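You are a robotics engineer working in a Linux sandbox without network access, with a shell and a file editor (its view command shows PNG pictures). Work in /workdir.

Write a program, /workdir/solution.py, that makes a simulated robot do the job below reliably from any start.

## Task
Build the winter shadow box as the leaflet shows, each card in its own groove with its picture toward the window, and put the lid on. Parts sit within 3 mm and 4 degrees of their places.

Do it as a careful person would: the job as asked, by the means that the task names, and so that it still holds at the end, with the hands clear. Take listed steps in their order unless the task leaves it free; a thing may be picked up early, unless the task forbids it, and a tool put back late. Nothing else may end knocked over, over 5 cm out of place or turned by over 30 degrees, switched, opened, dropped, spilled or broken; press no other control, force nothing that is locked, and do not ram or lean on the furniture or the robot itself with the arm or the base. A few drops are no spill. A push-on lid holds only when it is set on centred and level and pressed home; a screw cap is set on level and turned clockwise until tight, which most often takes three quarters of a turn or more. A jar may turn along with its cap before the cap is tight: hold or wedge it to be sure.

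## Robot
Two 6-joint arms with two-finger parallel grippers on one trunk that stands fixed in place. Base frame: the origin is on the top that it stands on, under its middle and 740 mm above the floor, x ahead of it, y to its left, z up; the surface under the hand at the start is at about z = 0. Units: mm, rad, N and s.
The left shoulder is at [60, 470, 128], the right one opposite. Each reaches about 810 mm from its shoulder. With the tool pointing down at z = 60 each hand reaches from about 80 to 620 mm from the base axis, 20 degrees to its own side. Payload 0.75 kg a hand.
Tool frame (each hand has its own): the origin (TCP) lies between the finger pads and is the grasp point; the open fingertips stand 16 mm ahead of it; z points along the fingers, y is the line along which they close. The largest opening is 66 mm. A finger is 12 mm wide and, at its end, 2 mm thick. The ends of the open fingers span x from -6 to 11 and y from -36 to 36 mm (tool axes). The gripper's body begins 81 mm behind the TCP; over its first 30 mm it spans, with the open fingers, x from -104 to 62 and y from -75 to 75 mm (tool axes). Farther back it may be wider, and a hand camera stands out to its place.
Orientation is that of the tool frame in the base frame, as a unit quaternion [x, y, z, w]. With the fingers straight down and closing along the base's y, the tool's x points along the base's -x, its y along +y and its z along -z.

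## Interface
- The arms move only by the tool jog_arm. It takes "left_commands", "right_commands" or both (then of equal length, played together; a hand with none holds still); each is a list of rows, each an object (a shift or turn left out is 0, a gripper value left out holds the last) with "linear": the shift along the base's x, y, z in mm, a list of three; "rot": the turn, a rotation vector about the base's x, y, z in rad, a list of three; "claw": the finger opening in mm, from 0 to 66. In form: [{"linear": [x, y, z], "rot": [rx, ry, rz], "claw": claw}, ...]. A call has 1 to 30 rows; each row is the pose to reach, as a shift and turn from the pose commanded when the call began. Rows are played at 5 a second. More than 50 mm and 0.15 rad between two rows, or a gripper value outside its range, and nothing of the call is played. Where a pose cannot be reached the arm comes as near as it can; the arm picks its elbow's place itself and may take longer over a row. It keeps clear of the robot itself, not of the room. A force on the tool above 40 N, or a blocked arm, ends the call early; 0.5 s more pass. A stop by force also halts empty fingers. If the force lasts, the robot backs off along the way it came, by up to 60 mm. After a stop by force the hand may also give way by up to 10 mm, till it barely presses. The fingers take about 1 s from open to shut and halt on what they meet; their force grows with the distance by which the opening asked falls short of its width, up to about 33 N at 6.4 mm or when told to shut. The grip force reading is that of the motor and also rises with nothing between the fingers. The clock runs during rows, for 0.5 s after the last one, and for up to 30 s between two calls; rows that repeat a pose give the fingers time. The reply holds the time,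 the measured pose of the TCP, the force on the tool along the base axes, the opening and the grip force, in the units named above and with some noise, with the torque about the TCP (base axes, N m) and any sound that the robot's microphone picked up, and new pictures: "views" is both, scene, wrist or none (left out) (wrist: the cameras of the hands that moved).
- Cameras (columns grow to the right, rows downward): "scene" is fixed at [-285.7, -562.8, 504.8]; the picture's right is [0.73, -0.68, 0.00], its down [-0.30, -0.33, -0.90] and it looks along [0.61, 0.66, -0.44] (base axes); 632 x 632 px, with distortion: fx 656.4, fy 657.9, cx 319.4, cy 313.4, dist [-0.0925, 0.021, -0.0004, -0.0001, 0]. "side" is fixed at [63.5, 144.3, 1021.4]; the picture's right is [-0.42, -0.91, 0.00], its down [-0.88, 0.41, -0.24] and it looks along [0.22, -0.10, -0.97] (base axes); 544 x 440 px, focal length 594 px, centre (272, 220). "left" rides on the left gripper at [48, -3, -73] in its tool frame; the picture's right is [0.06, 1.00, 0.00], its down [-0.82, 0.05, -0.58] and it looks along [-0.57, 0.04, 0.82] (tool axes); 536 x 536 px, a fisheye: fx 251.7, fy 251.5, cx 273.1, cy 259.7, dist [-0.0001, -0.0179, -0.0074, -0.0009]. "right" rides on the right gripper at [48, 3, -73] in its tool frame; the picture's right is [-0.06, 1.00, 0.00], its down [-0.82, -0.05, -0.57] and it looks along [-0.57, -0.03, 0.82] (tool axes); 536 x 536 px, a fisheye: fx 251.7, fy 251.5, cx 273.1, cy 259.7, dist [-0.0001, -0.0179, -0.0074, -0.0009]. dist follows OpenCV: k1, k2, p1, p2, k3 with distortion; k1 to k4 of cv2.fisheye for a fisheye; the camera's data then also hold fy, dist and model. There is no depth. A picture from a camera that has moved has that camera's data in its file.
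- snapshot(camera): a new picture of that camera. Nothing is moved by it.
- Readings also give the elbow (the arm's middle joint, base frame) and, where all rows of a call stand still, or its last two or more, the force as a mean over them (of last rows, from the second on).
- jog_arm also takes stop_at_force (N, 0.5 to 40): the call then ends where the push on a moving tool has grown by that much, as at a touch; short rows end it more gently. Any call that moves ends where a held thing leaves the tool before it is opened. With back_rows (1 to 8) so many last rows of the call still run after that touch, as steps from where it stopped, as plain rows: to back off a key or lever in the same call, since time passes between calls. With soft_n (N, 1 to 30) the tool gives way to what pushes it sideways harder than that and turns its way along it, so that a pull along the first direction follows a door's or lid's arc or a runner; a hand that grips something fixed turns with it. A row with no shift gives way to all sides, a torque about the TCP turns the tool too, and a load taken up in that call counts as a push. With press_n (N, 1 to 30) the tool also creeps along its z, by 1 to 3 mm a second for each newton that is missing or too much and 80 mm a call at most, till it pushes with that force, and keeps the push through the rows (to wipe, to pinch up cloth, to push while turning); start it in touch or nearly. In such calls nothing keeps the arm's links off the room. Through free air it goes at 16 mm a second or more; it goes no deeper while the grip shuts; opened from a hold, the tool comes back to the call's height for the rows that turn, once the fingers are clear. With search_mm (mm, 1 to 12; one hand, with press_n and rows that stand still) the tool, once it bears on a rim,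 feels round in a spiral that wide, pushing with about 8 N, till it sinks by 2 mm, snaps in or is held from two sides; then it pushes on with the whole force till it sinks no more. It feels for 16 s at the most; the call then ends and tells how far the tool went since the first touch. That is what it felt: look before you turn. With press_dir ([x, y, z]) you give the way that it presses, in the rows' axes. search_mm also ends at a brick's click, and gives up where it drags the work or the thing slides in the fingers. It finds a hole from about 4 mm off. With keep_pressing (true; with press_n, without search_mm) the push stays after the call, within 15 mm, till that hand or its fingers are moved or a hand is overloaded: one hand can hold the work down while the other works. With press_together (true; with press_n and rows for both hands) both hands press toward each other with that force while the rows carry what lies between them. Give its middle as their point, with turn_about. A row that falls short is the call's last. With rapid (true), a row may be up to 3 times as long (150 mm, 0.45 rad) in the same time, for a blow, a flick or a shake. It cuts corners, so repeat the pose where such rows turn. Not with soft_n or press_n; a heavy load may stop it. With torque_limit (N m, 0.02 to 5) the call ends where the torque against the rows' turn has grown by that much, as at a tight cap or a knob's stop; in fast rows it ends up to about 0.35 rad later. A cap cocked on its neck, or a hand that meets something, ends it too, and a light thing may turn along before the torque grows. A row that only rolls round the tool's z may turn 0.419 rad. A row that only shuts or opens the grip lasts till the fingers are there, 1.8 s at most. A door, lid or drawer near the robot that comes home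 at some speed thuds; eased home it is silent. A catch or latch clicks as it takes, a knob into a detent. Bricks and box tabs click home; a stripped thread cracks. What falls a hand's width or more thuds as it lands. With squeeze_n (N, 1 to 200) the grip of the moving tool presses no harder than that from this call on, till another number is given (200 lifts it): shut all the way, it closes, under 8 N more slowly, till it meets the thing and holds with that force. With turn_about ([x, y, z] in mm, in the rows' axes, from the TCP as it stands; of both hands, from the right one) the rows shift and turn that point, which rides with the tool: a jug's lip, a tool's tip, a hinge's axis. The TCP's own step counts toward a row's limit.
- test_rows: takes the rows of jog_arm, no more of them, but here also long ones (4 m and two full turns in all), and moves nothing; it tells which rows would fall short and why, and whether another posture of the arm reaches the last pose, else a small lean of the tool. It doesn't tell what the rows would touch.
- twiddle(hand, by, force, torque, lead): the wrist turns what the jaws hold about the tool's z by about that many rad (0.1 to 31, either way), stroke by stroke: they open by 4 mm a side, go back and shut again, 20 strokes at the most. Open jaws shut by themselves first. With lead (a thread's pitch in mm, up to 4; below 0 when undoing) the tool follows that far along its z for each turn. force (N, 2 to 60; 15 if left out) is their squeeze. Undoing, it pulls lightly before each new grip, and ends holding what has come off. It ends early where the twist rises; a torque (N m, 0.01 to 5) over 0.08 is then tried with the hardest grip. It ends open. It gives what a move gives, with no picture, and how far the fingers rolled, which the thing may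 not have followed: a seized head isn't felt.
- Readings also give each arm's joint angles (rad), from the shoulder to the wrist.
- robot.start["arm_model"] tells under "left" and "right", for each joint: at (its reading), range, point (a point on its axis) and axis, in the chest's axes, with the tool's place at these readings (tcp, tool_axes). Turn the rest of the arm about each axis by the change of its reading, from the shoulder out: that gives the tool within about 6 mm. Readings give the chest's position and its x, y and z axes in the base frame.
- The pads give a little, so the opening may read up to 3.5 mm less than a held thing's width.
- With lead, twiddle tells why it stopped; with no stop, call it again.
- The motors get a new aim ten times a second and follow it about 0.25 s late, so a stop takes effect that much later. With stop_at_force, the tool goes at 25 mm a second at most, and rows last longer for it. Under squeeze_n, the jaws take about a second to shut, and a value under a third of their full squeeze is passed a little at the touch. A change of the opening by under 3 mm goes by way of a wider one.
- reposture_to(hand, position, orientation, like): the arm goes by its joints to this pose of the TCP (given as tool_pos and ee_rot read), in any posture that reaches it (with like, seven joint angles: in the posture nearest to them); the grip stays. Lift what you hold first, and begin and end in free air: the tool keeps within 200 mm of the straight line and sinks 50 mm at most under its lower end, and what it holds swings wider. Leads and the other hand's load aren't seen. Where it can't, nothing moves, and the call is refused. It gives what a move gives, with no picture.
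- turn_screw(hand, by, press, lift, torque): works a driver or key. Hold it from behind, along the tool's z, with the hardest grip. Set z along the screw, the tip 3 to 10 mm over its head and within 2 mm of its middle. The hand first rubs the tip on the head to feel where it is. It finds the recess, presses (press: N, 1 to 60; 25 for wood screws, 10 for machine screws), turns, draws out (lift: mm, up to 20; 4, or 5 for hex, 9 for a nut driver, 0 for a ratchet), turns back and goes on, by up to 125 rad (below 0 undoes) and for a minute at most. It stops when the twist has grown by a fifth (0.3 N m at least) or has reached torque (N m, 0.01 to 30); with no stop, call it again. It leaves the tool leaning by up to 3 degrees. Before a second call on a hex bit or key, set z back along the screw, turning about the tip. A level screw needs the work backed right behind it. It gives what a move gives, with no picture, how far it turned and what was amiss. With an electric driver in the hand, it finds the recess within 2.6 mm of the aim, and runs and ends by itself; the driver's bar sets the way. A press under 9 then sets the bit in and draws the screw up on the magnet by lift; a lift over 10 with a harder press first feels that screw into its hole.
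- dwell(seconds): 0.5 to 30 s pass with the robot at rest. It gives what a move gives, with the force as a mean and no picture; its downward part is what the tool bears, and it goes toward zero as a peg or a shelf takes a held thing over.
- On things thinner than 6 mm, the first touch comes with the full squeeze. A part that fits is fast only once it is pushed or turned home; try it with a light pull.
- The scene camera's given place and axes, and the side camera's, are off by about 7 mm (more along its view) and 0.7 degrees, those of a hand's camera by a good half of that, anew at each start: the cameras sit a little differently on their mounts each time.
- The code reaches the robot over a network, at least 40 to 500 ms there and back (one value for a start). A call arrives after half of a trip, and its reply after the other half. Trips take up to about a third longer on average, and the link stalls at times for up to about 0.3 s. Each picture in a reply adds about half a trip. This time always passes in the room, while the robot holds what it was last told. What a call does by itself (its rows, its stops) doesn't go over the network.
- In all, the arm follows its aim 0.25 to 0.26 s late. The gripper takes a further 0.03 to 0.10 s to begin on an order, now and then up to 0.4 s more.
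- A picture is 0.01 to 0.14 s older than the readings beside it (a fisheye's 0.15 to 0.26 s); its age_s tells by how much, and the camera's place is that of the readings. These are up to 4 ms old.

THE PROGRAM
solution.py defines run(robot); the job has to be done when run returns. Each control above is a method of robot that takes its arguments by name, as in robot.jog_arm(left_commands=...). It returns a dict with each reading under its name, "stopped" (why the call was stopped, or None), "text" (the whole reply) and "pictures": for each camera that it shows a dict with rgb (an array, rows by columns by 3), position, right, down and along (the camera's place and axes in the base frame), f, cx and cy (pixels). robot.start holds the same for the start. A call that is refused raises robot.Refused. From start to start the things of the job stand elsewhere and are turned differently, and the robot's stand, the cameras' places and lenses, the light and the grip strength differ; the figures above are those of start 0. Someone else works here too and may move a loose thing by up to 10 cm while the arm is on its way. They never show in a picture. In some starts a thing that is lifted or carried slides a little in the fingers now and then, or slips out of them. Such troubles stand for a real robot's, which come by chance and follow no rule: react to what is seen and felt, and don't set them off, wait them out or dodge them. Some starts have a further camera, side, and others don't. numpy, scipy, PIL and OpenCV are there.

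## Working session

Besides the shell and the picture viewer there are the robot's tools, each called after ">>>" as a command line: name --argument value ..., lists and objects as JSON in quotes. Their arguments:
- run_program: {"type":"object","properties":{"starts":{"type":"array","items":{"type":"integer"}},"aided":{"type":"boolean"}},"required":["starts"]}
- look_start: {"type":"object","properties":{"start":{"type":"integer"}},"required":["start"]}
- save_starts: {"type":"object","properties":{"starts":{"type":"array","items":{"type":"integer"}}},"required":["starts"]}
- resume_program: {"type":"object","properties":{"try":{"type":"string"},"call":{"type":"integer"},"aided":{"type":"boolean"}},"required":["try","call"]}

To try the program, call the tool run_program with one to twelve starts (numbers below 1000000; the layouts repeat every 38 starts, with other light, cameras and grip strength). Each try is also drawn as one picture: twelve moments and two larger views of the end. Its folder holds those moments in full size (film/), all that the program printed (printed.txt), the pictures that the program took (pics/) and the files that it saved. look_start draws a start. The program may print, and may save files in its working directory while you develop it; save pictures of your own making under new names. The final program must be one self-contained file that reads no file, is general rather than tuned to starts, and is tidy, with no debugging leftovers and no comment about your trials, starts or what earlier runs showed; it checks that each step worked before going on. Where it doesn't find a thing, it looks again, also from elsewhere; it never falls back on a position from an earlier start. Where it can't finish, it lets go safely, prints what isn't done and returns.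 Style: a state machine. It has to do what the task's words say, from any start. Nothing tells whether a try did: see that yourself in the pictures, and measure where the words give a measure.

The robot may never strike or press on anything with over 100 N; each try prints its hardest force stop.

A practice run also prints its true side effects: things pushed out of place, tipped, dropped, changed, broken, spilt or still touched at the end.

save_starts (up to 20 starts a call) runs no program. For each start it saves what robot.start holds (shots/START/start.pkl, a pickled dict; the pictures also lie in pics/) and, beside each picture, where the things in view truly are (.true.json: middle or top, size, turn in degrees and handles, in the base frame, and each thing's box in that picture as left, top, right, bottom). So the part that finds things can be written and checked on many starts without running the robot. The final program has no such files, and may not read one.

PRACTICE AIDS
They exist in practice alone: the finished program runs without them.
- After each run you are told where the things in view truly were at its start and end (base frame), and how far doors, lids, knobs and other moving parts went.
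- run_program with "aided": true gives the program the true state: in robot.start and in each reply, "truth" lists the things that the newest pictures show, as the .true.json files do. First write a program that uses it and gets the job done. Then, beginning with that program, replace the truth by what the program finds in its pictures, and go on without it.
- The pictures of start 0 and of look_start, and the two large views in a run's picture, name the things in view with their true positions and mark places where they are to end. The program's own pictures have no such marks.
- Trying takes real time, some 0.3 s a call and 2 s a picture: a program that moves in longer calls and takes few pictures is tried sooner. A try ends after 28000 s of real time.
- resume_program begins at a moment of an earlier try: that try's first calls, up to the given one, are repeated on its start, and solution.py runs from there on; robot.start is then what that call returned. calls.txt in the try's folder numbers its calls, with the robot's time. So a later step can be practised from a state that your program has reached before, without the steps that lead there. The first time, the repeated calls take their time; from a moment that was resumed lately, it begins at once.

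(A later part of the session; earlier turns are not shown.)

View /workdir/runs/020_start14/film.png

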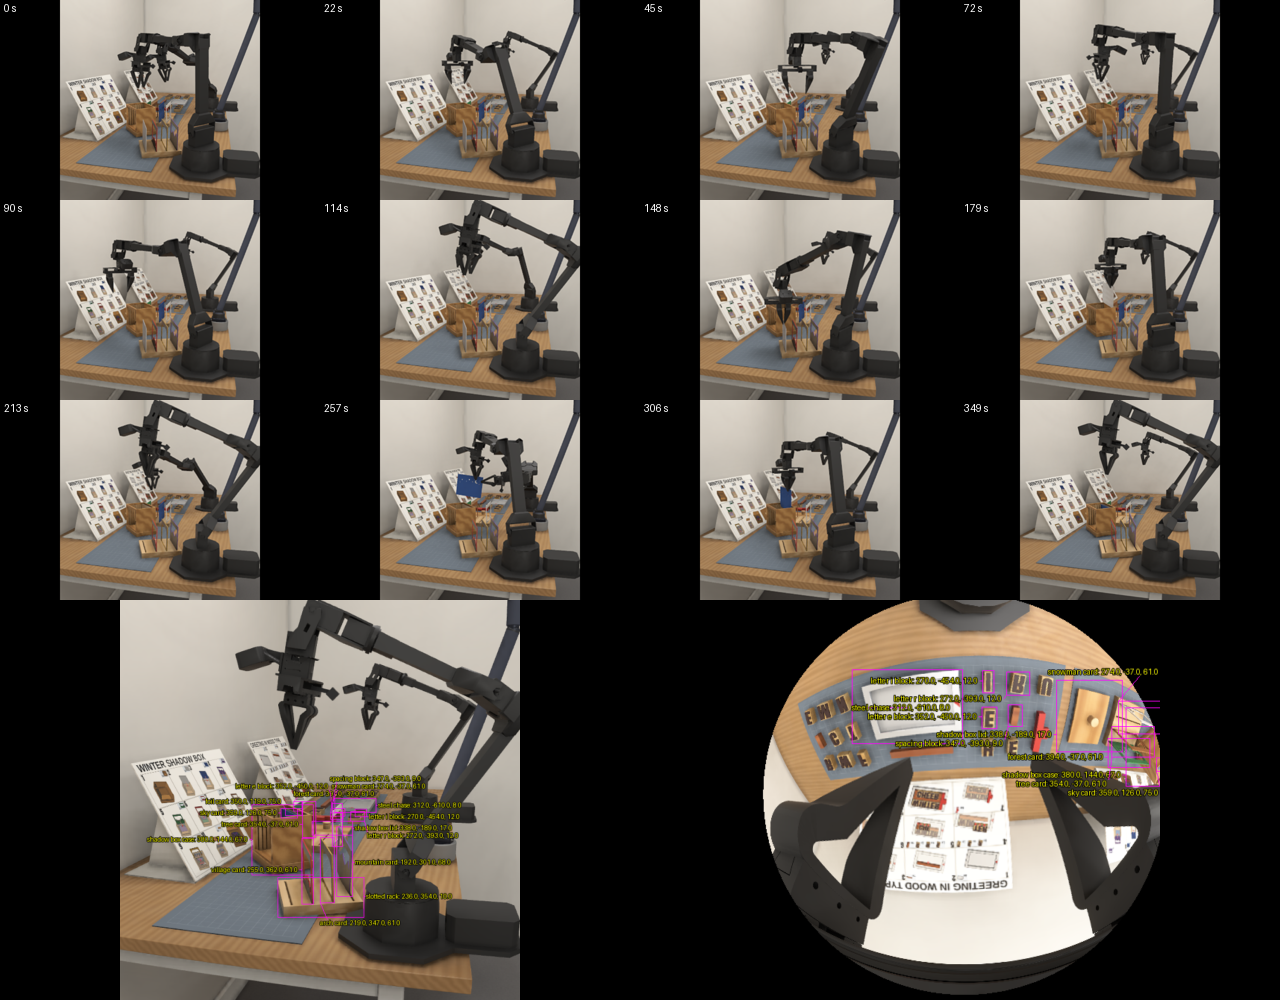

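```bash
cd /workdir && wc -l src/*.py src_old3/*.py && cat src/j_job.py
```

```text
    94 src/a_geom.py
   287 src/b_vision.py
   105 src/c_shapes.py
    81 src/d_chain.py
   134 src/e_belief.py
   185 src/f_arm.py
   296 src/g_room.py
    80 src/h_cards.py
   144 src/i_plan.py
   572 src/j_job.py
    64 src/z_dev.py
    94 src_old3/a_geom.py
   287 src_old3/b_vision.py
   108 src_old3/c_shapes.py
    81 src_old3/d_chain.py
   129 src_old3/e_belief.py
   185 src_old3/f_arm.py
   290 src_old3/g_room.py
    77 src_old3/h_cards.py
   142 src_old3/i_plan.py
   551 src_old3/j_job.py
    64 src_old3/z_dev.py
  4050 total


# ------------------------------------------------------------------ the job

SPOTS = [(280, 180), (280, 360), (280, 0), (170, 200), (400, 200), (170, 0), (400, 0), (170, 380), (400, 380)]
ENTRY_TRIES = (0, 0, 0.9, -0.9, 1.7, -1.7)
AIM = np.array([0.8, 0.35, 1.3, 0.8, 0.5, 0.22])
LID_AIM = np.array([0.6, 0.6, 1.3, 0.5, 0.5, 0.35])
MAX_SETBACKS, MAX_INSPECTIONS = 8, 5
Errand = namedtuple("Errand", "arm base place")


class Job:
    """The state machine. A state does one step, checks it, and returns the next state."""

    def __init__(self, robot):
        self.room = Room(robot)
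        self.left, self.right = self.room.arms.values()
        self.case, self.lid = self.room.case, self.room.lid
        self.faced, self.stock, self.linked = False, None, False
        self.placed, self.closed = 0, False
        self.holds, self.setter, self.errand = [], None, None
        self.setbacks = self.inspections = self.misses = self.pushes = 0

    def run(self):
        state = self.wake
        while state is not None:
            try:
                print('==', state.__name__, self.placed) #D
                state = state()
            except Trouble as trouble:
                print(f"setback: {trouble}")
                self.setbacks += 1
                state = self.finish if isinstance(trouble, Stuck) or self.setbacks > MAX_SETBACKS else self.recover

    @property
    def card(self):
        return list(CARDS)[self.placed]

    def slot(self):
        rack, k = self.stock[self.card]
        return rack.pose @ pose((0, SLOTS[k], SLOT_FLOOR))

    def seat(self):
        return self.case.pose @ pose((0, GROOVES[self.placed], FLOOR))

    def choose(self):
        """The state that fits what is known and what is held."""
        if any(thing.pose is None for thing in self.room.things):
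            return self.find
        if not self.faced:
            return self.find_window
        if self.stock is None:
            return self.sort_cards
        if not self.linked:
            return self.link_arms
        if self.setter is not None:
            return self.check_card
        if self.placed < len(CARDS):
            return self.carry_card if self.holds else self.pick_card
        if not self.closed:
            return self.pick_lid if self.lid in self.room.things else self.carry_lid
        return self.finish

    def recover(self):
        for arm in (self.left, self.right):
            self.room.rise(arm)
            if not arm.in_step:
                arm.wake()
        return self.choose

    # ---- survey

    def wake(self):
        for arm in (self.left, self.right):
            arm.wake()
            self.room.calibrate_hand(arm)
        return self.choose

    def find(self):
        room = self.room
        for arm, things in ((self.left, [self.case, *room.racks]), (self.right, room.things), (self.left, room.things)):
            wanted = [thing for thing in things if thing.pose is None]
            if wanted and (arm.load is None or self.holds):
                out = 1 if arm is self.left else -1
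                room.park(room.other(arm))
                room.scan(arm, [t.last[:2, 3] for t in wanted if t.last is not None] + [(x, out * y) for x, y in SPOTS], wanted)
        missing = [thing.name for thing in room.things if thing.pose is None]
        if missing:
            raise Trouble("cannot find the " + ", the ".join(missing))
        return self.choose

    def find_window(self):
        """Looks at both long sides of the case to tell which has the window."""
        room, arm, votes = self.room, self.left, 0
        room.park(self.right)
        for side in (1, -1):
            yaw = yaw_of(self.case.pose)
            pic = room.view(arm, self.case, 200, [yaw, yaw + np.pi], aside=(0, 110 * side))
            fit = room.measure(arm, self.case, pic)
            turned = assess(pic, self.case.shape, fit.pose @ turn(np.pi * Z), fit.modes, room.blockers(arm, self.case))
            votes += evidence(fit.support) - evidence(turned)
        print('  votes', round(votes)) #D
        if abs(votes) < 15:
            raise Trouble("cannot tell the case's window from its back")
        if votes < 0:
            room.belief.turn_round(self.case)
        self.faced = True
        return self.choose

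    def sort_cards(self):
        """Tells the cards apart by the colours of their fronts; their backs are grey."""
        room, arm, misfits = self.room, self.left, []
        room.park(self.right)
        for rack in room.racks:
            if np.sin(yaw_of(rack.pose)) > 0:
                room.belief.turn_round(rack)
            for _ in range(2):
                yaw = yaw_of(rack.pose)
                pic = room.view(arm, rack, 170, [yaw, yaw + np.pi], aside=(0, -125))
                misfit = tone_misfits(pic, rack, room.measure(arm, rack, pic))
                if len(set(misfit.argmin(1))) > 2:
                    break
                room.belief.turn_round(rack)
            misfits.append(misfit)
        misfits = np.vstack(misfits)
        places, cards = linear_sum_assignment(misfits)
        print('  cards', cards, misfits[places, cards]) #D
        if misfits[places, cards].max() > 0.3:
            raise Trouble("cannot tell the cards apart")
        self.stock = {list(CARDS)[card]: (room.racks[place // 4], place % 4) for place, card in zip(places, cards)}
        return self.choose

    def link_arms(self):
        """Shows the right hand's camera what the left one has measured, so that the two arms agree."""
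        room, arm = self.room, self.right
        room.park(self.left)
        for thing in (self.case, min(room.racks, key=lambda rack: rack.pose[1, 3])):
            goal = room.view_pose(arm, thing, 230)
            if goal is not None:
                room.travel(arm, goal)
                room.measure(arm, thing, arm.picture())
        self.linked = True
        return self.choose

    # ---- cards

    def restock(self, rack):
        rack.shape = rack_shape([(rack, k) in self.stock.values() for k in range(len(SLOTS))])

    def pick_card(self):
        room, plan = self.room, Planner(self.room)
        rack, k = self.stock[self.card]
        holds = plan.chain([h for h in plan.holds(TOP_GRIPS + SIDE_GRIPS) if plan.can_pick(h, self.slot())], self.seat())
        print('  ', self.card, [(h.arm.side, *h.grip) for h in holds]) #D
        arm, grip = holds[0]
        G, look = grip_pose(grip), room.measure
        room.park(room.other(arm))
        if grip in SIDE_GRIPS:
            room.measure(arm, rack, room.view(arm, rack, 200))
            look = room.track
        room.travel(arm, raised(self.slot(), grip.depth + HOVER) @ G, claw=18)
        look(arm, rack, arm.picture())
        arm.go(raised(self.slot(), grip.depth + 9) @ G)
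        look(arm, rack, arm.picture())
        card = self.slot() @ pose((0, 0.5 * rack.modes[k], 0))
        arm.go(card @ G, pace=6)
        arm.settle(card, inv(G), (1.5, 2.5, 1.5, 1.2, 0.7, 0.7))
        arm.grip(0)
        print('  width', arm.width, arm.miss(card, inv(G))) #D
        if not holds_card(arm):
            arm.grip(18)
            raise Trouble(f"missed the {self.card} card")
        arm.load, self.holds = Load("card", in_grip(inv(arm.tool()) @ card, inv(G))), holds
        del self.stock[self.card]
        self.restock(rack)
        arm.go(raised(arm.tool(), 20), pace=5, learn=False)
        arm.go(plan.aloft(holds[0], raised(card, 140), 0.02))
        return self.carry_card

    def check_grip(self, arm):
        if not holds_card(arm):
            arm.load, self.holds = None, []
            raise Stuck(f"lost the {self.card} card")

    def carry_card(self):
        arm = self.holds[0].arm
        self.check_grip(arm)
        plan = Planner(self.room)
        if len(self.holds) == 1 and not plan.can_seat(self.holds[0], self.seat(), 0.03):
            self.holds = plan.chain(self.holds, self.seat())
        if len(self.holds) > 1:
            return self.hand_over
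        self.room.park(self.room.other(arm))
        self.room.travel(arm, plan.aloft(self.holds[0], raised(self.seat(), 130), 0.03))
        return self.approach_case

    def hand_over(self):
        room, plan = self.room, Planner(self.room)
        (giver, _), (taker, grip) = self.holds[:2]
        G = grip_pose(grip)
        room.park(taker)
        room.travel(giver, plan.meeting(*self.holds[:2]) @ inv(giver.load.pose))
        self.check_grip(giver)
        card = self.see_card(plan.side_views(self.holds[1], giver.tool() @ giver.load.pose), claw=20)
        if hands_apart(Hold(giver, grip_of(in_grip(inv(giver.tool()) @ card, giver.load.pose))), self.holds[1]) < 8:
            self.regard(card)
            return self.carry_card
        taker.go(card @ pose((grip.depth + 18) * Z) @ G)
        taker.go(card @ G, pace=6)
        taker.settle(card, inv(G), (1.2, 1.2, 1.2, 1, 0.6, 0.7))
        taker.grip(0)
        print('  width', taker.width, taker.miss(card, inv(G))) #D
        if not holds_card(taker):
            taker.grip(20)
            taker.go(backed(taker.tool(), 40))
            raise Trouble("the second hand missed the card")
        taker.load = Load("card", in_grip(inv(taker.tool()) @ card, inv(G)))
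        self.holds, giver.load = self.holds[1:], None
        giver.grip(16)
        giver.go(backed(giver.tool(), 40))
        return self.carry_card

    def see_card(self, views, claw):
        """The pose of the held card, as the free hand sees it from the first of the views that shows it well."""
        room, holder, fits = self.room, self.holds[0].arm, []
        arm = room.other(holder)
        for goal in views[:3]:
            room.travel(arm, goal, claw)
            pic = arm.picture()
            if len(self.holds) == 1:
                room.track(arm, self.case, pic)
            fits.append(room.load_seen(arm, pic, holder))
            if fits[-1].score > FAIR_FIT:
                break
        best = max(fits, key=lambda fit: fit.score, default=None)
        if best is None or best.score < WEAK_FIT:
            raise Trouble("cannot make out the card in the other hand")
        return best.pose

    def regard(self, card):
        """Takes in the pose at which the held card was seen, and where its far corner shows now."""
        arm = self.holds[0].arm
        print('  in hand', to_six(inv(arm.load.pose @ pose(91 * Z)) @ inv(arm.tool()) @ card @ pose(91 * Z)) * [1, 1, 1, 57, 57, 57]) #D
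        arm.load = Load("card", in_grip(inv(arm.tool()) @ card, arm.load.pose))
        self.holds = [Hold(arm, grip_of(arm.load.pose))]
        self.inspections += 1
        ends = far_corner(arm.picture(), inv(arm.mount) @ arm.load.pose, self.holds[0].grip.end)
        print('  grip', np.array(self.holds[0].grip), 'corner', ends) #D
        plain = ends is not None and ends[1] - ends[0] < 8 and abs(ends.mean()) < 12
        arm.load.corner = ends.mean() if plain and self.inspections < MAX_INSPECTIONS else None

    def slipped(self, pic, pixels):
        """Whether the held card's far corner has left its place in the picture by more than so many pixels."""
        arm, grip = self.holds[0]
        if arm.load.corner is None:
            return False
        ends = far_corner(pic, inv(arm.mount) @ arm.load.pose, grip.end)
        print('  corner', ends, arm.load.corner) #D
        return ends is None or not ends[0] - pixels <= arm.load.corner <= ends[1] + pixels

    def inspect_card(self):
        """The free hand looks at the card's face, to measure how it lies in the fingers."""
        room, holder = self.room, self.holds[0].arm
        room.rise(holder)
        self.check_grip(holder)
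        middle = holder.tool() @ holder.load.pose @ pose(CARD_HEIGHT / 2 * Z)
        self.regard(self.see_card(room.face_views(room.other(holder), middle, (20, 35, 45, 55, 62), (60, 48, 36)), claw=66))
        room.rise(holder)
        return self.carry_card

    def entry(self, height, gap, dip):
        """The card dipped toward the camera's end, that far over its seat and with that gap to the wall there."""
        end = self.holds[0].grip.end
        gap += max(RIM - FLOOR - height, 0) * np.tan(dip * DEG)
        return dipped(self.seat() @ pose((end * (0.5 - gap), ENTRY_TRIES[self.misses], height)), end, dip)

    def watch(self, pixels):
        """Measures the case from the hand with the card; tells whether the card still lies as it did."""
        arm = self.holds[0].arm
        self.check_grip(arm)
        pic = arm.picture()
        self.room.measure(arm, self.case, pic)
        return not self.slipped(pic, pixels)

    def approach_case(self):
        """Brings one lower corner of the card just inside the rim, over its groove."""
        arm = self.holds[0].arm
        for place in ((118, 4, 4.5), (108.5, 3.5, 4.3)):
            if not self.watch(1):
                return self.inspect_card
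            arm.go(self.entry(*place) @ inv(arm.load.pose), pace=6)
        arm.settle(self.entry(108, 3, 4.3), arm.load.pose, (1.5, 1, 1.3, 1, 0.6, 0.5))
        return self.touch_wall

    def touch_wall(self):
        """Feels for the wall with that corner, which tells exactly where the corner is."""
        arm, grip = self.holds[0]
        arm.go(self.entry(108, -2, 4.3) @ inv(arm.load.pose), pace=2.5, learn=False)
        self.room.belief.loosen(self.case, 1.5, 0.7)
        if not self.watch(3):
            return self.inspect_card
        corner = apply(inv(self.seat()) @ arm.tool() @ arm.load.pose, (grip.end * CARD_HALF, 0, 0))
        beyond = grip.end * corner[0] + max(RIM - FLOOR - corner[2], 0) * np.tan(4.3 * DEG) - WALL_IN[0]
        print('  beyond', round(beyond, 1), corner) #D
        if beyond > 0:
            arm.load.pose = arm.load.pose @ pose(-grip.end * beyond * X)
        return self.aim_card

    def aim_card(self):
        """Lines the card up with both of its grooves."""
        arm = self.holds[0].arm
        for _ in range(3):
            aim = self.entry(108, 0.2, 4.3)
            print('  aim', arm.miss(aim, arm.load.pose)) #D
            if (np.abs(arm.miss(aim, arm.load.pose)) < 1.5 * AIM).all():
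                break
            arm.settle(aim, arm.load.pose, AIM)
            if not self.watch(3):
                return self.inspect_card
        return self.enter_card

    def descend(self, *places):
        """Lowers the card through the places; tells how far the hand stays above the last."""
        arm = self.holds[0].arm
        cards = [self.entry(*place) for place in places]
        arm.go(*(card @ inv(arm.load.pose) for card in cards), pace=4.5, learn=False)
        print('  lowered', places[-1][0], arm.miss(cards[-1], arm.load.pose), arm.force) #D
        return -arm.miss(cards[-1], arm.load.pose)[2]

    def enter_card(self):
        """Sets that corner against the wall and into the groove, and levels the card into the groove opposite."""
        lag = self.descend((105, -1.2, 4.2), (100, -1.2, 3), (92, 0, 1.2))
        if lag > 6 or self.slipped(self.holds[0].arm.picture(), 5):
            return self.back_out
        return self.lower_card

    def back_out(self):
        self.room.rise(self.holds[0].arm)
        self.room.belief.loosen(self.case, 1, 0.5)
        self.misses = (self.misses + 1) % len(ENTRY_TRIES)
        if self.misses == 0:
            raise Trouble(f"the {self.card} card does not go into its groove")
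        return self.inspect_card

    def lower_card(self):
        """Runs the card down its grooves as far as the fingers have room, and lets it slide home."""
        arm, grip = self.holds[0]
        by_wall = self.placed in (0, len(CARDS) - 1)
        release = grip.depth + 5 + 0.15 * abs(grip.tilt) if by_wall else max(5, grip.depth - 7)
        for place in ((70, 0.1, 0.6), (45, 0.3, 0.3), (release, 0.5, 0)):
            if self.descend(place) > 9:
                return self.back_out
        arm.grip(4)
        self.room.belief.loosen(self.case, 1, 0.5)
        arm.load, self.holds, self.setter = None, [], self.holds[0]
        arm.go(raised(arm.tool(), 40 - release), pace=6)
        return self.check_card

    def check_card(self):
        """Looks along the card's top edge to see that it is down; pushes it down if that does not show."""
        arm, grip = self.setter
        self.case.shape = case_shape(self.placed + 1)
        self.room.park(self.room.other(arm))
        self.room.travel(arm, raised(self.seat(), 48) @ grip_pose(grip), claw=18)
        pic = arm.picture()
        self.room.measure(arm, self.case, pic)
        ends = far_corner(pic, inv(arm.camera()) @ self.seat(), grip.end)
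        print('  seated', ends) #D
        high = ends is not None and ends[0] > 3
        if self.pushes < 2 and (high or ends is None and self.pushes == 0):
            return self.push_card
        if high:
            raise Stuck(f"the {self.card} card does not go down in its groove")
        self.placed, self.setter = self.placed + 1, None
        self.setbacks = self.inspections = self.misses = self.pushes = 0
        if self.placed == len(CARDS):
            for rack in self.room.racks:
                rack.size = RACK
        return self.choose

    def push_card(self):
        arm, grip = self.setter
        touch = self.seat() @ grip_pose(grip._replace(depth=0))
        self.pushes += 1
        arm.grip(0)
        arm.settle(raised(touch, 25), np.eye(4), (2, 0.8, 2, 1, 1, 1))
        arm.go(raised(touch, -2), pace=3, learn=False)
        arm.go(raised(touch, 25), pace=6)
        return self.check_card

    # ---- lid

    def lid_seats(self):
        return [raised(self.case.pose, RIM - PLUG) @ turn(half * np.pi * Z) for half in (0, 1)]

    def pick_lid(self):
        """Takes the lid by its knob: for the case, or for an empty rack from where the other arm can take it."""
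        room, plan, arms = self.room, Planner(self.room), [self.left, self.right]
        base, move = self.case, plan.lid_move(self.lid.pose, self.lid_seats(), arms)
        for rack in room.racks:
            if move is None:
                tops = [raised(rack.pose, RACK[2]) @ turn(k * np.pi / 2 * Z) for k in range(4)]
                tops = [top for top in tops if plan.lid_move(top, self.lid_seats(), arms)]
                base, move = rack, plan.lid_move(self.lid.pose, tops, arms)
        if move is None:
            raise Trouble("no grip takes the lid to the case")
        arm, G, goal = move
        print('  lid', arm.side, round(np.arccos(min(1, -G[2, 2])) / DEG), base.name) #D
        self.errand = Errand(arm, base, inv(base.pose) @ goal)
        room.park(room.other(arm))
        if base is not self.case:
            room.travel(arm, raised(goal, 110) @ G)
            room.measure(arm, base, arm.picture())
        room.travel(arm, raised(self.lid.pose, max(140 - self.lid.pose[2, 3], 45)) @ G, claw=44)
        room.measure(arm, self.lid, arm.picture())
        arm.go(raised(self.lid.pose, 30) @ G)
        room.measure(arm, self.lid, arm.picture())
        arm.go(self.lid.pose @ G, pace=6)
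        arm.settle(self.lid.pose, inv(G), (1.2, 1.2, 1.5, 0.8, 0.8, 1.5))
        arm.grip(0)
        print('  width', arm.width) #D
        if not holds_knob(arm):
            arm.grip(44)
            raise Trouble("missed the lid's knob")
        arm.load = Load("lid", inv(arm.tool()) @ self.lid.pose)
        room.things.remove(self.lid)
        arm.go(raised(arm.tool(), 15), pace=5, learn=False)
        room.rise(arm)
        return self.carry_lid

    def lid_goal(self, height):
        return raised(self.errand.base.pose @ self.errand.place, height)

    def check_knob(self):
        arm = self.errand.arm
        if not holds_knob(arm):
            self.lid.pose, arm.load = arm.tool() @ arm.load.pose, None
            self.room.things.append(self.lid)
            raise self.lid.lost()

    def watch_lid(self, pic):
        """Measures, in the free hand's picture, how the lid hangs in the fingers; tells whether it showed."""
        room, arm = self.room, self.errand.arm
        self.check_knob()
        fit = room.load_seen(room.other(arm), pic, arm)
        print('  lid in hand', to_six(inv(arm.tool() @ arm.load.pose) @ fit.pose) * [1, 1, 1, 57, 57, 57]) #D
        if fit.score > FAIR_FIT:
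            arm.load.pose = inv(arm.tool()) @ fit.pose
        return fit.score > FAIR_FIT

    def carry_lid(self):
        """Holds the lid over its place; at the case, the free hand goes to where it sees both from the side."""
        room, (arm, base, _) = self.room, self.errand
        watcher = room.other(arm)
        room.park(watcher)
        room.travel(arm, self.lid_goal(55) @ inv(arm.load.pose))
        self.check_knob()
        if base is not self.case:
            arm.go(self.lid_goal(9) @ inv(arm.load.pose), pace=6)
            return self.set_lid
        for goal in room.face_views(watcher, self.lid_goal(0), (40, 25, 55, 10, 70, 85), (50, 60, 40))[:4]:
            room.travel(watcher, goal, claw=66)
            pic = watcher.picture()
            if room.track(watcher, base, pic) and self.watch_lid(pic):
                return self.aim_lid
        raise base.lost()

    def aim_lid(self):
        """Centres and levels the lid just over the rim."""
        arm = self.errand.arm
        arm.go(self.lid_goal(16) @ inv(arm.load.pose), pace=8)
        for _ in range(4):
            self.watch_lid(self.room.other(arm).picture())
            print('  aim', arm.miss(self.lid_goal(9), arm.load.pose)) #D
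            if (np.abs(arm.miss(self.lid_goal(9), arm.load.pose)) < 1.5 * LID_AIM).all():
                break
            arm.settle(self.lid_goal(9), arm.load.pose, LID_AIM)
        return self.set_lid

    def set_lid(self):
        """Lowers the lid till it bears, and lets go."""
        room, arm = self.room, self.errand.arm
        for height in (3, -1):
            arm.go(self.lid_goal(height) @ inv(arm.load.pose), pace=3, learn=False)
            print('  down', height, arm.miss(self.lid_goal(0), arm.load.pose), arm.force) #D
            if arm.miss(self.lid_goal(height), arm.load.pose)[2] < -2:
                break
        arm.grip(44)
        arm.load = None
        room.things.append(self.lid)
        room.put(self.lid, self.lid_goal(0))
        arm.go(raised(arm.tool(), 35), pace=8)
        return self.press_lid if self.errand.base is self.case else self.choose

    def check_lid(self):
        """The lid is in its seat when none of its corners stands proud."""
        watcher = self.room.other(self.errand.arm)
        self.room.put(self.lid, self.lid_goal(1))
        self.room.measure(watcher, self.lid, watcher.picture())
        corners = apply(inv(self.lid_goal(0)) @ self.lid.pose, grid((-1, 1), (-1, 1), [0]) * LID)
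        print('  lid on case', to_six(inv(self.lid_goal(0)) @ self.lid.pose) * [1, 1, 1, 57, 57, 57], corners[:, 2]) #D
        if corners[:, 2].max() > 3:
            raise Trouble("the lid is not home")

    def press_lid(self):
        """Presses the seated lid home by its knob, with the shut fingertips."""
        arm = self.errand.arm
        self.check_lid()
        above = arm.tool()
        arm.grip(0)
        arm.go(raised(above, -16), raised(above, -28), pace=4, learn=False)
        print('  pressed', gap(above, arm.tool())[:3], arm.force) #D
        arm.go(raised(above, -10), above, pace=6, learn=False)
        arm.grip(44)
        self.check_lid()
        self.closed = True
        return self.choose

    # ---- the end

    def resting_places(self):
        """Where what is held could be set down: a card in a free slot, the lid where it lay."""
        if not self.holds:
            return [self.lid.pose]
        return [rack.pose @ pose((0, SLOTS[k], SLOT_FLOOR)) @ turn(half * np.pi * Z)
                for rack in self.room.racks if rack.pose is not None
                for k in range(len(SLOTS)) if (rack, k) not in self.stock.values() for half in (0, 1)]

    def set_down(self, arm):
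        """Takes the arm's load over a resting place if it can, lowers it till it bears, and lets go."""
        with suppress(Trouble):
            self.room.rise(arm)
            plan, G = Planner(self.room), inv(arm.load.pose)
            for place in self.resting_places():
                if plan.can(arm, place @ G, raised(place, 140) @ G):
                    self.room.travel(arm, raised(place, 140) @ G)
                    arm.go(raised(place, 18) @ G, pace=8)
                    arm.settle(raised(place, 16), arm.load.pose, AIM)
                    break
        with suppress(Trouble):
            goal = arm.tool()
            while gap(goal, arm.tool())[2] < 5 and apply(goal @ arm.load.pose, arm.load.outline)[:, 2].min() > -3:
                goal = raised(goal, -5)
                arm.go(goal, pace=3, learn=False)
        with suppress(Trouble):
            arm.load = None
            arm.grip(arm.width + 16)

    def finish(self):
        """Frees the hands, takes them clear, and tells what is not done."""
        for arm in (self.left, self.right):
            if arm.load is not None:
                self.set_down(arm)
            with suppress(Trouble):
                self.room.rise(arm)
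                self.room.park(arm)
        undone = [f"the {card} card" for card in list(CARDS)[self.placed:]] + ["the lid"] * (not self.closed)
        print("Not done: " + ", ".join(undone) if undone else "The shadow box is built and closed.")
        return None


def holds_card(arm):
    return 0.5 < arm.width < 3


def holds_knob(arm):
    return 17 < arm.width < 28


def run(robot):
    Job(robot).run()
```

```bash
cd /workdir && cat src/a_geom.py src/c_shapes.py src/e_belief.py
```

```text
from collections import namedtuple
from contextlib import suppress

import cv2
import numpy as np
from scipy.optimize import linear_sum_assignment
from scipy.spatial.transform import Rotation
from scipy.special import ndtr

X, Y, Z = np.eye(3)
DEG = np.pi / 180


# ------------------------------------------------------------------ poses (4 x 4, mm)

def pose(p=(0, 0, 0), R=None):
    T = np.eye(4)
    T[:3, 3] = p
    if R is not None:
        T[:3, :3] = R
    return T


def turn(rotvec):
    return pose(R=cv2.Rodrigues(np.array(rotvec, float))[0])


def inv(T):
    return pose(-T[:3, :3].T @ T[:3, 3], T[:3, :3].T)


def apply(T, points):
    return np.asarray(points, float) @ T[:3, :3].T + T[:3, 3]


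def from_six(v):
    """Pose from a shift and a rotation vector."""
    return pose(v[:3]) @ turn(v[3:6])


def to_six(T):
    return np.r_[T[:3, 3], Rotation.from_matrix(T[:3, :3]).as_rotvec()]


def gap(T, goal):
    """Shift and turn, along the base axes, that take T to goal."""
    return np.r_[goal[:3, 3] - T[:3, 3], Rotation.from_matrix(goal[:3, :3] @ T[:3, :3].T).as_rotvec()]


def shifted(T, six):
    return pose(T[:3, 3] + six[:3], (turn(six[3:]) @ T)[:3, :3])


def between(T, goal, part):
    return shifted(T, part * gap(T, goal))


def raised(T, height):
    return pose(height * Z) @ T


def about(point, rotvec):
    """A turn about a point."""
    return pose(point) @ turn(rotvec) @ pose(-np.asarray(point, float))


def adjoint(T):
    """Takes a small shift and turn in T's own axes to the axes that T is given in."""
    A = np.kron(np.eye(2), T[:3, :3])
    A[:3, 3:] = np.cross(T[:3, 3], T[:3, :3].T).T
    return A


def standing(x, y, yaw, z=0.0):
    return pose((x, y, z)) @ turn(yaw * Z)


def yaw_of(T):
    return np.arctan2(T[1, 0], T[0, 0])


def nearest_rotation(M):
    u, _, vt = np.linalg.svd(np.asarray(M, float))
    return u @ vt


def unit(v):
    return v / (np.linalg.norm(v, axis=-1, keepdims=True) + 1e-12)



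def grid(*ticks):
    """All combinations of the ticks, one to a row."""
    return np.array(np.meshgrid(*ticks, indexing="ij")).reshape(len(ticks), -1).T

# ------------------------------------------------------------------ the things of the job
# Case, racks and cards: x along the cards, -y the way the pictures and the window face, z up.

CARD_HALF, CARD_HEIGHT = 65.0, 105.0
CARD_BOX = ((-CARD_HALF, -1, 0), (CARD_HALF, 1, CARD_HEIGHT))
RIM, FLOOR, RIB_TOP = 134.0, 22.5, 127.2
WALL_IN, WALL_OUT = (65.5, 44.0), (71.5, 50.0)
GROOVES = 38.5 - 11.0 * np.arange(8)
RACK, SLOTS, SLOT_FLOOR, PIVOT = (73.0, 76.0, 20.0), (-60.0, -20.0, 20.0, 60.0), 8.0, 14.0
LID, KNOB, PLUG = (74.0, 53.0, 12.3), (12.8, 34.0), 6.0
LID_BOX = ((-LID[0], -LID[1], 0), LID)
FINGER = np.array([(-27.8, 7.28, -55), (-2.1, 0.04, 16), (7.44, 0.04, 16), (7.44, 2.37, 16), (13.15, 14.26, -12)])


def ring(half_x, half_y, z, tag, bright=0):
    """Edges of a level rectangle; bright is 1 where the outside is brighter, -1 the inside."""
    edges = []
    for s in (-1, 1):
        edges.append(Edge((s * half_x, -half_y, z), (s * half_x, half_y, z), bright * s * X if bright else None, tag))
        edges.append(Edge((-half_x, s * half_y, z), (half_x, s * half_y, z), bright * s * Y if bright else None, tag))
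    return edges


def case_shape(filled=0):
    """The case with cards in its first so many grooves."""
    (xi, yi), (xo, yo) = WALL_IN, WALL_OUT
    edges = ring(xo + 0.1, yo + 0.1, RIM, "rim") + ring(xi - 0.1, yi - 0.1, RIM, "rim", 1)
    edges += ring(74, 53, 0, "foot")
    edges += [Edge((-60, -yi, 125), (60, -yi, 125), None, "window"), Edge((-60, -yo, 125), (60, -yo, 125), None, "window"),
              Edge((-60, -53, 21), (60, -53, 21), None, "window")]
    boxes = [((-xo, yi, 0), (xo, yo, RIM)), ((-xo, -yo, 125), (xo, -yi, RIM)), ((-74, -53, 0), (74, 53, 21))]
    for s in (-1, 1):
        boxes.append(((min(s * xi, s * xo), -yo, 0), (max(s * xi, s * xo), yo, RIM)))
        edges += [Edge((s * xo, t * yo, 26), (s * xo, t * yo, 130), None, "corner") for t in (-1, 1)]
        for y in GROOVES[filled:]:
            edges += [Edge((s * 60.5, y + t * 1.5, 40), (s * 60.5, y + t * 1.5, 121), t * Y, "rib") for t in (-1, 1)]
    if filled:
        boxes.append(((-xi, GROOVES[filled - 1] - 1, FLOOR), (xi, yi, FLOOR + CARD_HEIGHT)))
    return Shape(edges, boxes)


def rack_shape(stocked):
    """A rack with cards in the slots that are stocked; the lean of each card is a deformation."""
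    (xr, yr, top), edges = RACK, []
    boxes = [((-xr, -yr, 0), (xr, yr, top))]
    for k, y in enumerate(SLOTS):
        def lean(points, k=k):
            shifts = np.zeros((len(points), len(SLOTS), 3))
            shifts[:, k, 1] = (points[:, 2] - PIVOT) / (SLOT_FLOOR + CARD_HEIGHT - PIVOT)
            return shifts

        high = SLOT_FLOOR + CARD_HEIGHT
        for s in (-1, 1):
            if stocked[k]:
                facing = Y if s < 0 else None
                edges.append(Edge((-CARD_HALF, y + s, high), (CARD_HALF, y + s, high), None, f"top{k}", lean, facing))
                edges += [Edge((t * CARD_HALF, y + s, top + 3), (t * CARD_HALF, y + s, high), None, "side", lean,
                               None if s > 0 else unit(Y - 0.2 * t * X)) for t in (-1, 1)]
            else:
                edges.append(Edge((-CARD_HALF, y + 1.3 * s, top), (CARD_HALF, y + 1.3 * s, top), s * Y, f"slot{k}"))
        if stocked[k]:
            boxes.append(((-CARD_HALF, y - 1, SLOT_FLOOR), (CARD_HALF, y + 1, high)))
    edges += ring(xr, yr, top, "block") + ring(xr, yr, 0, "foot")
    return Shape(edges, boxes, [3.0] * len(SLOTS))


def card_shape():
    x, top = CARD_HALF, CARD_HEIGHT
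    edges = []
    for s in (-1, 1):
        edges += [Edge((-x, s, z), (x, s, z), None, "long") for z in (0, top)]
        edges += [Edge((t * x, s, 0), (t * x, s, top), None, "short") for t in (-1, 1)]
    return Shape(edges, [CARD_BOX])


def lid_shape():
    (xl, yl, top), (radius, high) = LID, KNOB
    rim = [(radius * np.cos(a), radius * np.sin(a), high) for a in np.linspace(0, 2 * np.pi, 25)]
    edges = ring(xl, yl, top, "plate") + ring(xl, yl, PLUG, "under") + [Edge(a, b, None, "knob") for a, b in zip(rim, rim[1:])]
    boxes = [((-xl, -yl, PLUG), LID), ((-0.8 * radius, -0.8 * radius, top), (0.8 * radius, 0.8 * radius, high))]
    return Shape(edges, boxes, spacing=2.5)


def finger_corners(width, side):
    """Tool frame: a finger's root, the two ends of its tip, and a point on its back."""
    return FINGER * [1, side, 1] + [0, side * width / 2, 0]


def finger_shape(width):
    edges = []
    for side in (-1, 1):
        root, tip, nose, nail, back = finger_corners(width, side)
        edges += [Edge(root, tip, -side * Y, "inner"), Edge(tip, nose, -side * Y, "tip"), Edge(nail, back, side * Y, "back")]
    return Shape(edges, spacing=1.2)


def gripper_outlines(width):
    """Polygons in the tool frame that cover the gripper as its camera sees it."""
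    outlines = [np.array([(-50, -300, -70), (-50, 300, -70), (-50, 300, -100), (-50, -300, -100)], float)]
    for side in (-1, 1):
        rest = np.array([(12, 29, -22), (16, 24, -28), (16, 300, -28), (-19, 300, -75), (-19, 1, -75)])
        outlines.append(np.vstack([finger_corners(width, side), rest * [1, side, 1] + [0, side * width / 2, 0]]))
    return outlines



# ------------------------------------------------------------------ what is known about the room

class Thing:
    """A thing on the table. size is half its length, half its width and its height."""

    def __init__(self, name, shape, size, outlines):
        self.name, self.shape, self.size, self.outlines = name, shape, size, outlines
        self.modes = np.zeros(len(shape.mode_spread))
        self.pose = self.last = None

    def lost(self):
        """Marks the thing as one to be found again."""
        self.last, self.pose = self.pose, None
        return Trouble(f"the {self.name} is not where it was")

    def levels(self):
        """Sets of level edges by which the thing can be picked out from above."""
        sets = [[e for e in self.shape.edges if e.tag.startswith(tag)] for tag in self.outlines]
        return [edges for edges in sets if len(edges) >= 4]


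def variances(mm, degrees):
    return np.diag(np.r_[np.broadcast_to(mm, 3), np.broadcast_to(degrees, 3) * DEG] ** 2)


class Belief:
    """One Kalman filter over the things' poses and the errors in the arms' readings.

    An arm's error has three parts: offsets of its joints, a fixed error of its hand, and
    a sway that changes as it moves.
    """

    SWAY = variances(0.6, 0.18)
    ON_TABLE = variances((60, 60, 1.2), (0.6, 0.6, 25))
    FIT_FLOOR = variances(0.15, 0.06)

    def __init__(self):
        self.slots, self.errors = {}, {}
        self.covariance = np.zeros((0, 0))

    def enter(self, key, covariance):
        """Adds six unknowns, or forgets what was known about them."""
        if key not in self.slots:
            self.slots[key] = slice(len(self.covariance), len(self.covariance) + 6)
            self.covariance = np.pad(self.covariance, (0, 6))
        slot = self.slots[key]
        self.covariance[slot], self.covariance[:, slot] = 0, 0
        self.covariance[slot, slot] = covariance

    def enter_arm(self, side):
        offsets = np.diag(np.array([0.025, 0.02, 0.025, 0.045, 0.045, 0.045]) ** 2)
        for part, covariance in (("joints", offsets), ("hand", variances(1.5, 0.4)), ("sway", self.SWAY)):
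            self.enter((side, part), covariance)
            self.errors[side, part] = np.zeros(6)

    def remember(self):
        poses = {key: key.pose for key in self.slots if key not in self.errors}
        return self.covariance.copy(), {key: value.copy() for key, value in self.errors.items()}, poses

    def recall(self, memory, doubted):
        """Goes back to what was known before a wrong find."""
        covariance, self.errors, poses = memory
        self.covariance = np.pad(covariance, (0, len(self.covariance) - len(covariance)))
        for thing, T in poses.items():
            thing.pose = T
        doubted.pose = None

    def loosen(self, thing, mm, degrees):
        """Allows for the thing having slid on the table."""
        slot = self.slots[thing]
        self.covariance[slot, slot] += variances((mm, mm, 0.05 * mm), (0.1 * degrees, 0.1 * degrees, degrees))

    def turn_round(self, thing):
        """Swaps the front and the back of a thing that looks nearly alike from both."""
        signs = np.ones(len(self.covariance))
        signs[self.slots[thing]] = (-1, -1, 1, -1, -1, 1)
        self.covariance *= np.outer(signs, signs)
        thing.pose, thing.modes = thing.pose @ turn(np.pi * Z), -thing.modes[::-1]

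    def arm_moved(self, side, travel):
        kept, slot = np.exp(-travel / 0.6), self.slots[side, "sway"]
        self.errors[side, "sway"] *= kept
        self.covariance[slot] *= kept
        self.covariance[:, slot] *= kept
        self.covariance[slot, slot] += (1 - kept ** 2) * self.SWAY

    def offsets(self, side):
        """The joints' offsets, and the hand's pose on the model's tool."""
        return self.errors[side, "joints"], from_six(self.errors[side, "hand"] + self.errors[side, "sway"])

    def sensitivity(self, arm, T):
        """How a pose T, seen from the arm's camera, shifts and turns with each of the arm's errors."""
        H = np.zeros((6, len(self.covariance)))
        tool, J = arm.chain.jacobian(arm.q + self.errors[arm.side, "joints"])
        lever = -adjoint(inv(T) @ arm.tool())
        H[:, self.slots[arm.side, "joints"]] = lever @ np.kron(np.eye(2), tool[:3, :3].T) @ J
        H[:, self.slots[arm.side, "hand"]] = H[:, self.slots[arm.side, "sway"]] = lever
        return H

    def expect(self, arm, thing):
        """The thing's pose in the arm's camera frame, its sensitivity and its covariance."""
        H = self.sensitivity(arm, thing.pose)
        H[:, self.slots[thing]] = np.eye(6)
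        return inv(arm.camera()) @ thing.pose, H, H @ self.covariance @ H.T + self.FIT_FLOOR

    def surprise(self, arm, thing, fit):
        T, _, S = self.expect(arm, thing)
        miss = to_six(inv(T) @ fit.pose)
        return miss @ np.linalg.solve(np.eye(6) + fit.information @ S, fit.information @ miss)

    def place(self, arm, thing, fit):
        """Takes in a thing that was found anew."""
        seen = arm.camera() @ fit.pose
        thing.pose = standing(*seen[:2, 3], yaw_of(seen), -0.5)
        self.enter(thing, self.ON_TABLE)
        self.learn(arm, thing, fit)

    def learn(self, arm, thing, fit):
        done = np.zeros(len(self.covariance))
        for _ in range(3):
            T, H, S = self.expect(arm, thing)
            gain = self.covariance @ H.T @ np.linalg.solve(np.eye(6) + fit.information @ S, fit.information)
            step = gain @ (to_six(inv(T) @ fit.pose) + H @ done) - done
            done += step
            for key, slot in self.slots.items():
                if key in self.errors:
                    self.errors[key] += step[slot]
                elif key.pose is not None:
                    key.pose = key.pose @ from_six(step[slot])
        self.covariance -= gain @ H @ self.covariance
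        self.covariance = (self.covariance + self.covariance.T) / 2
        thing.modes = fit.modes
```

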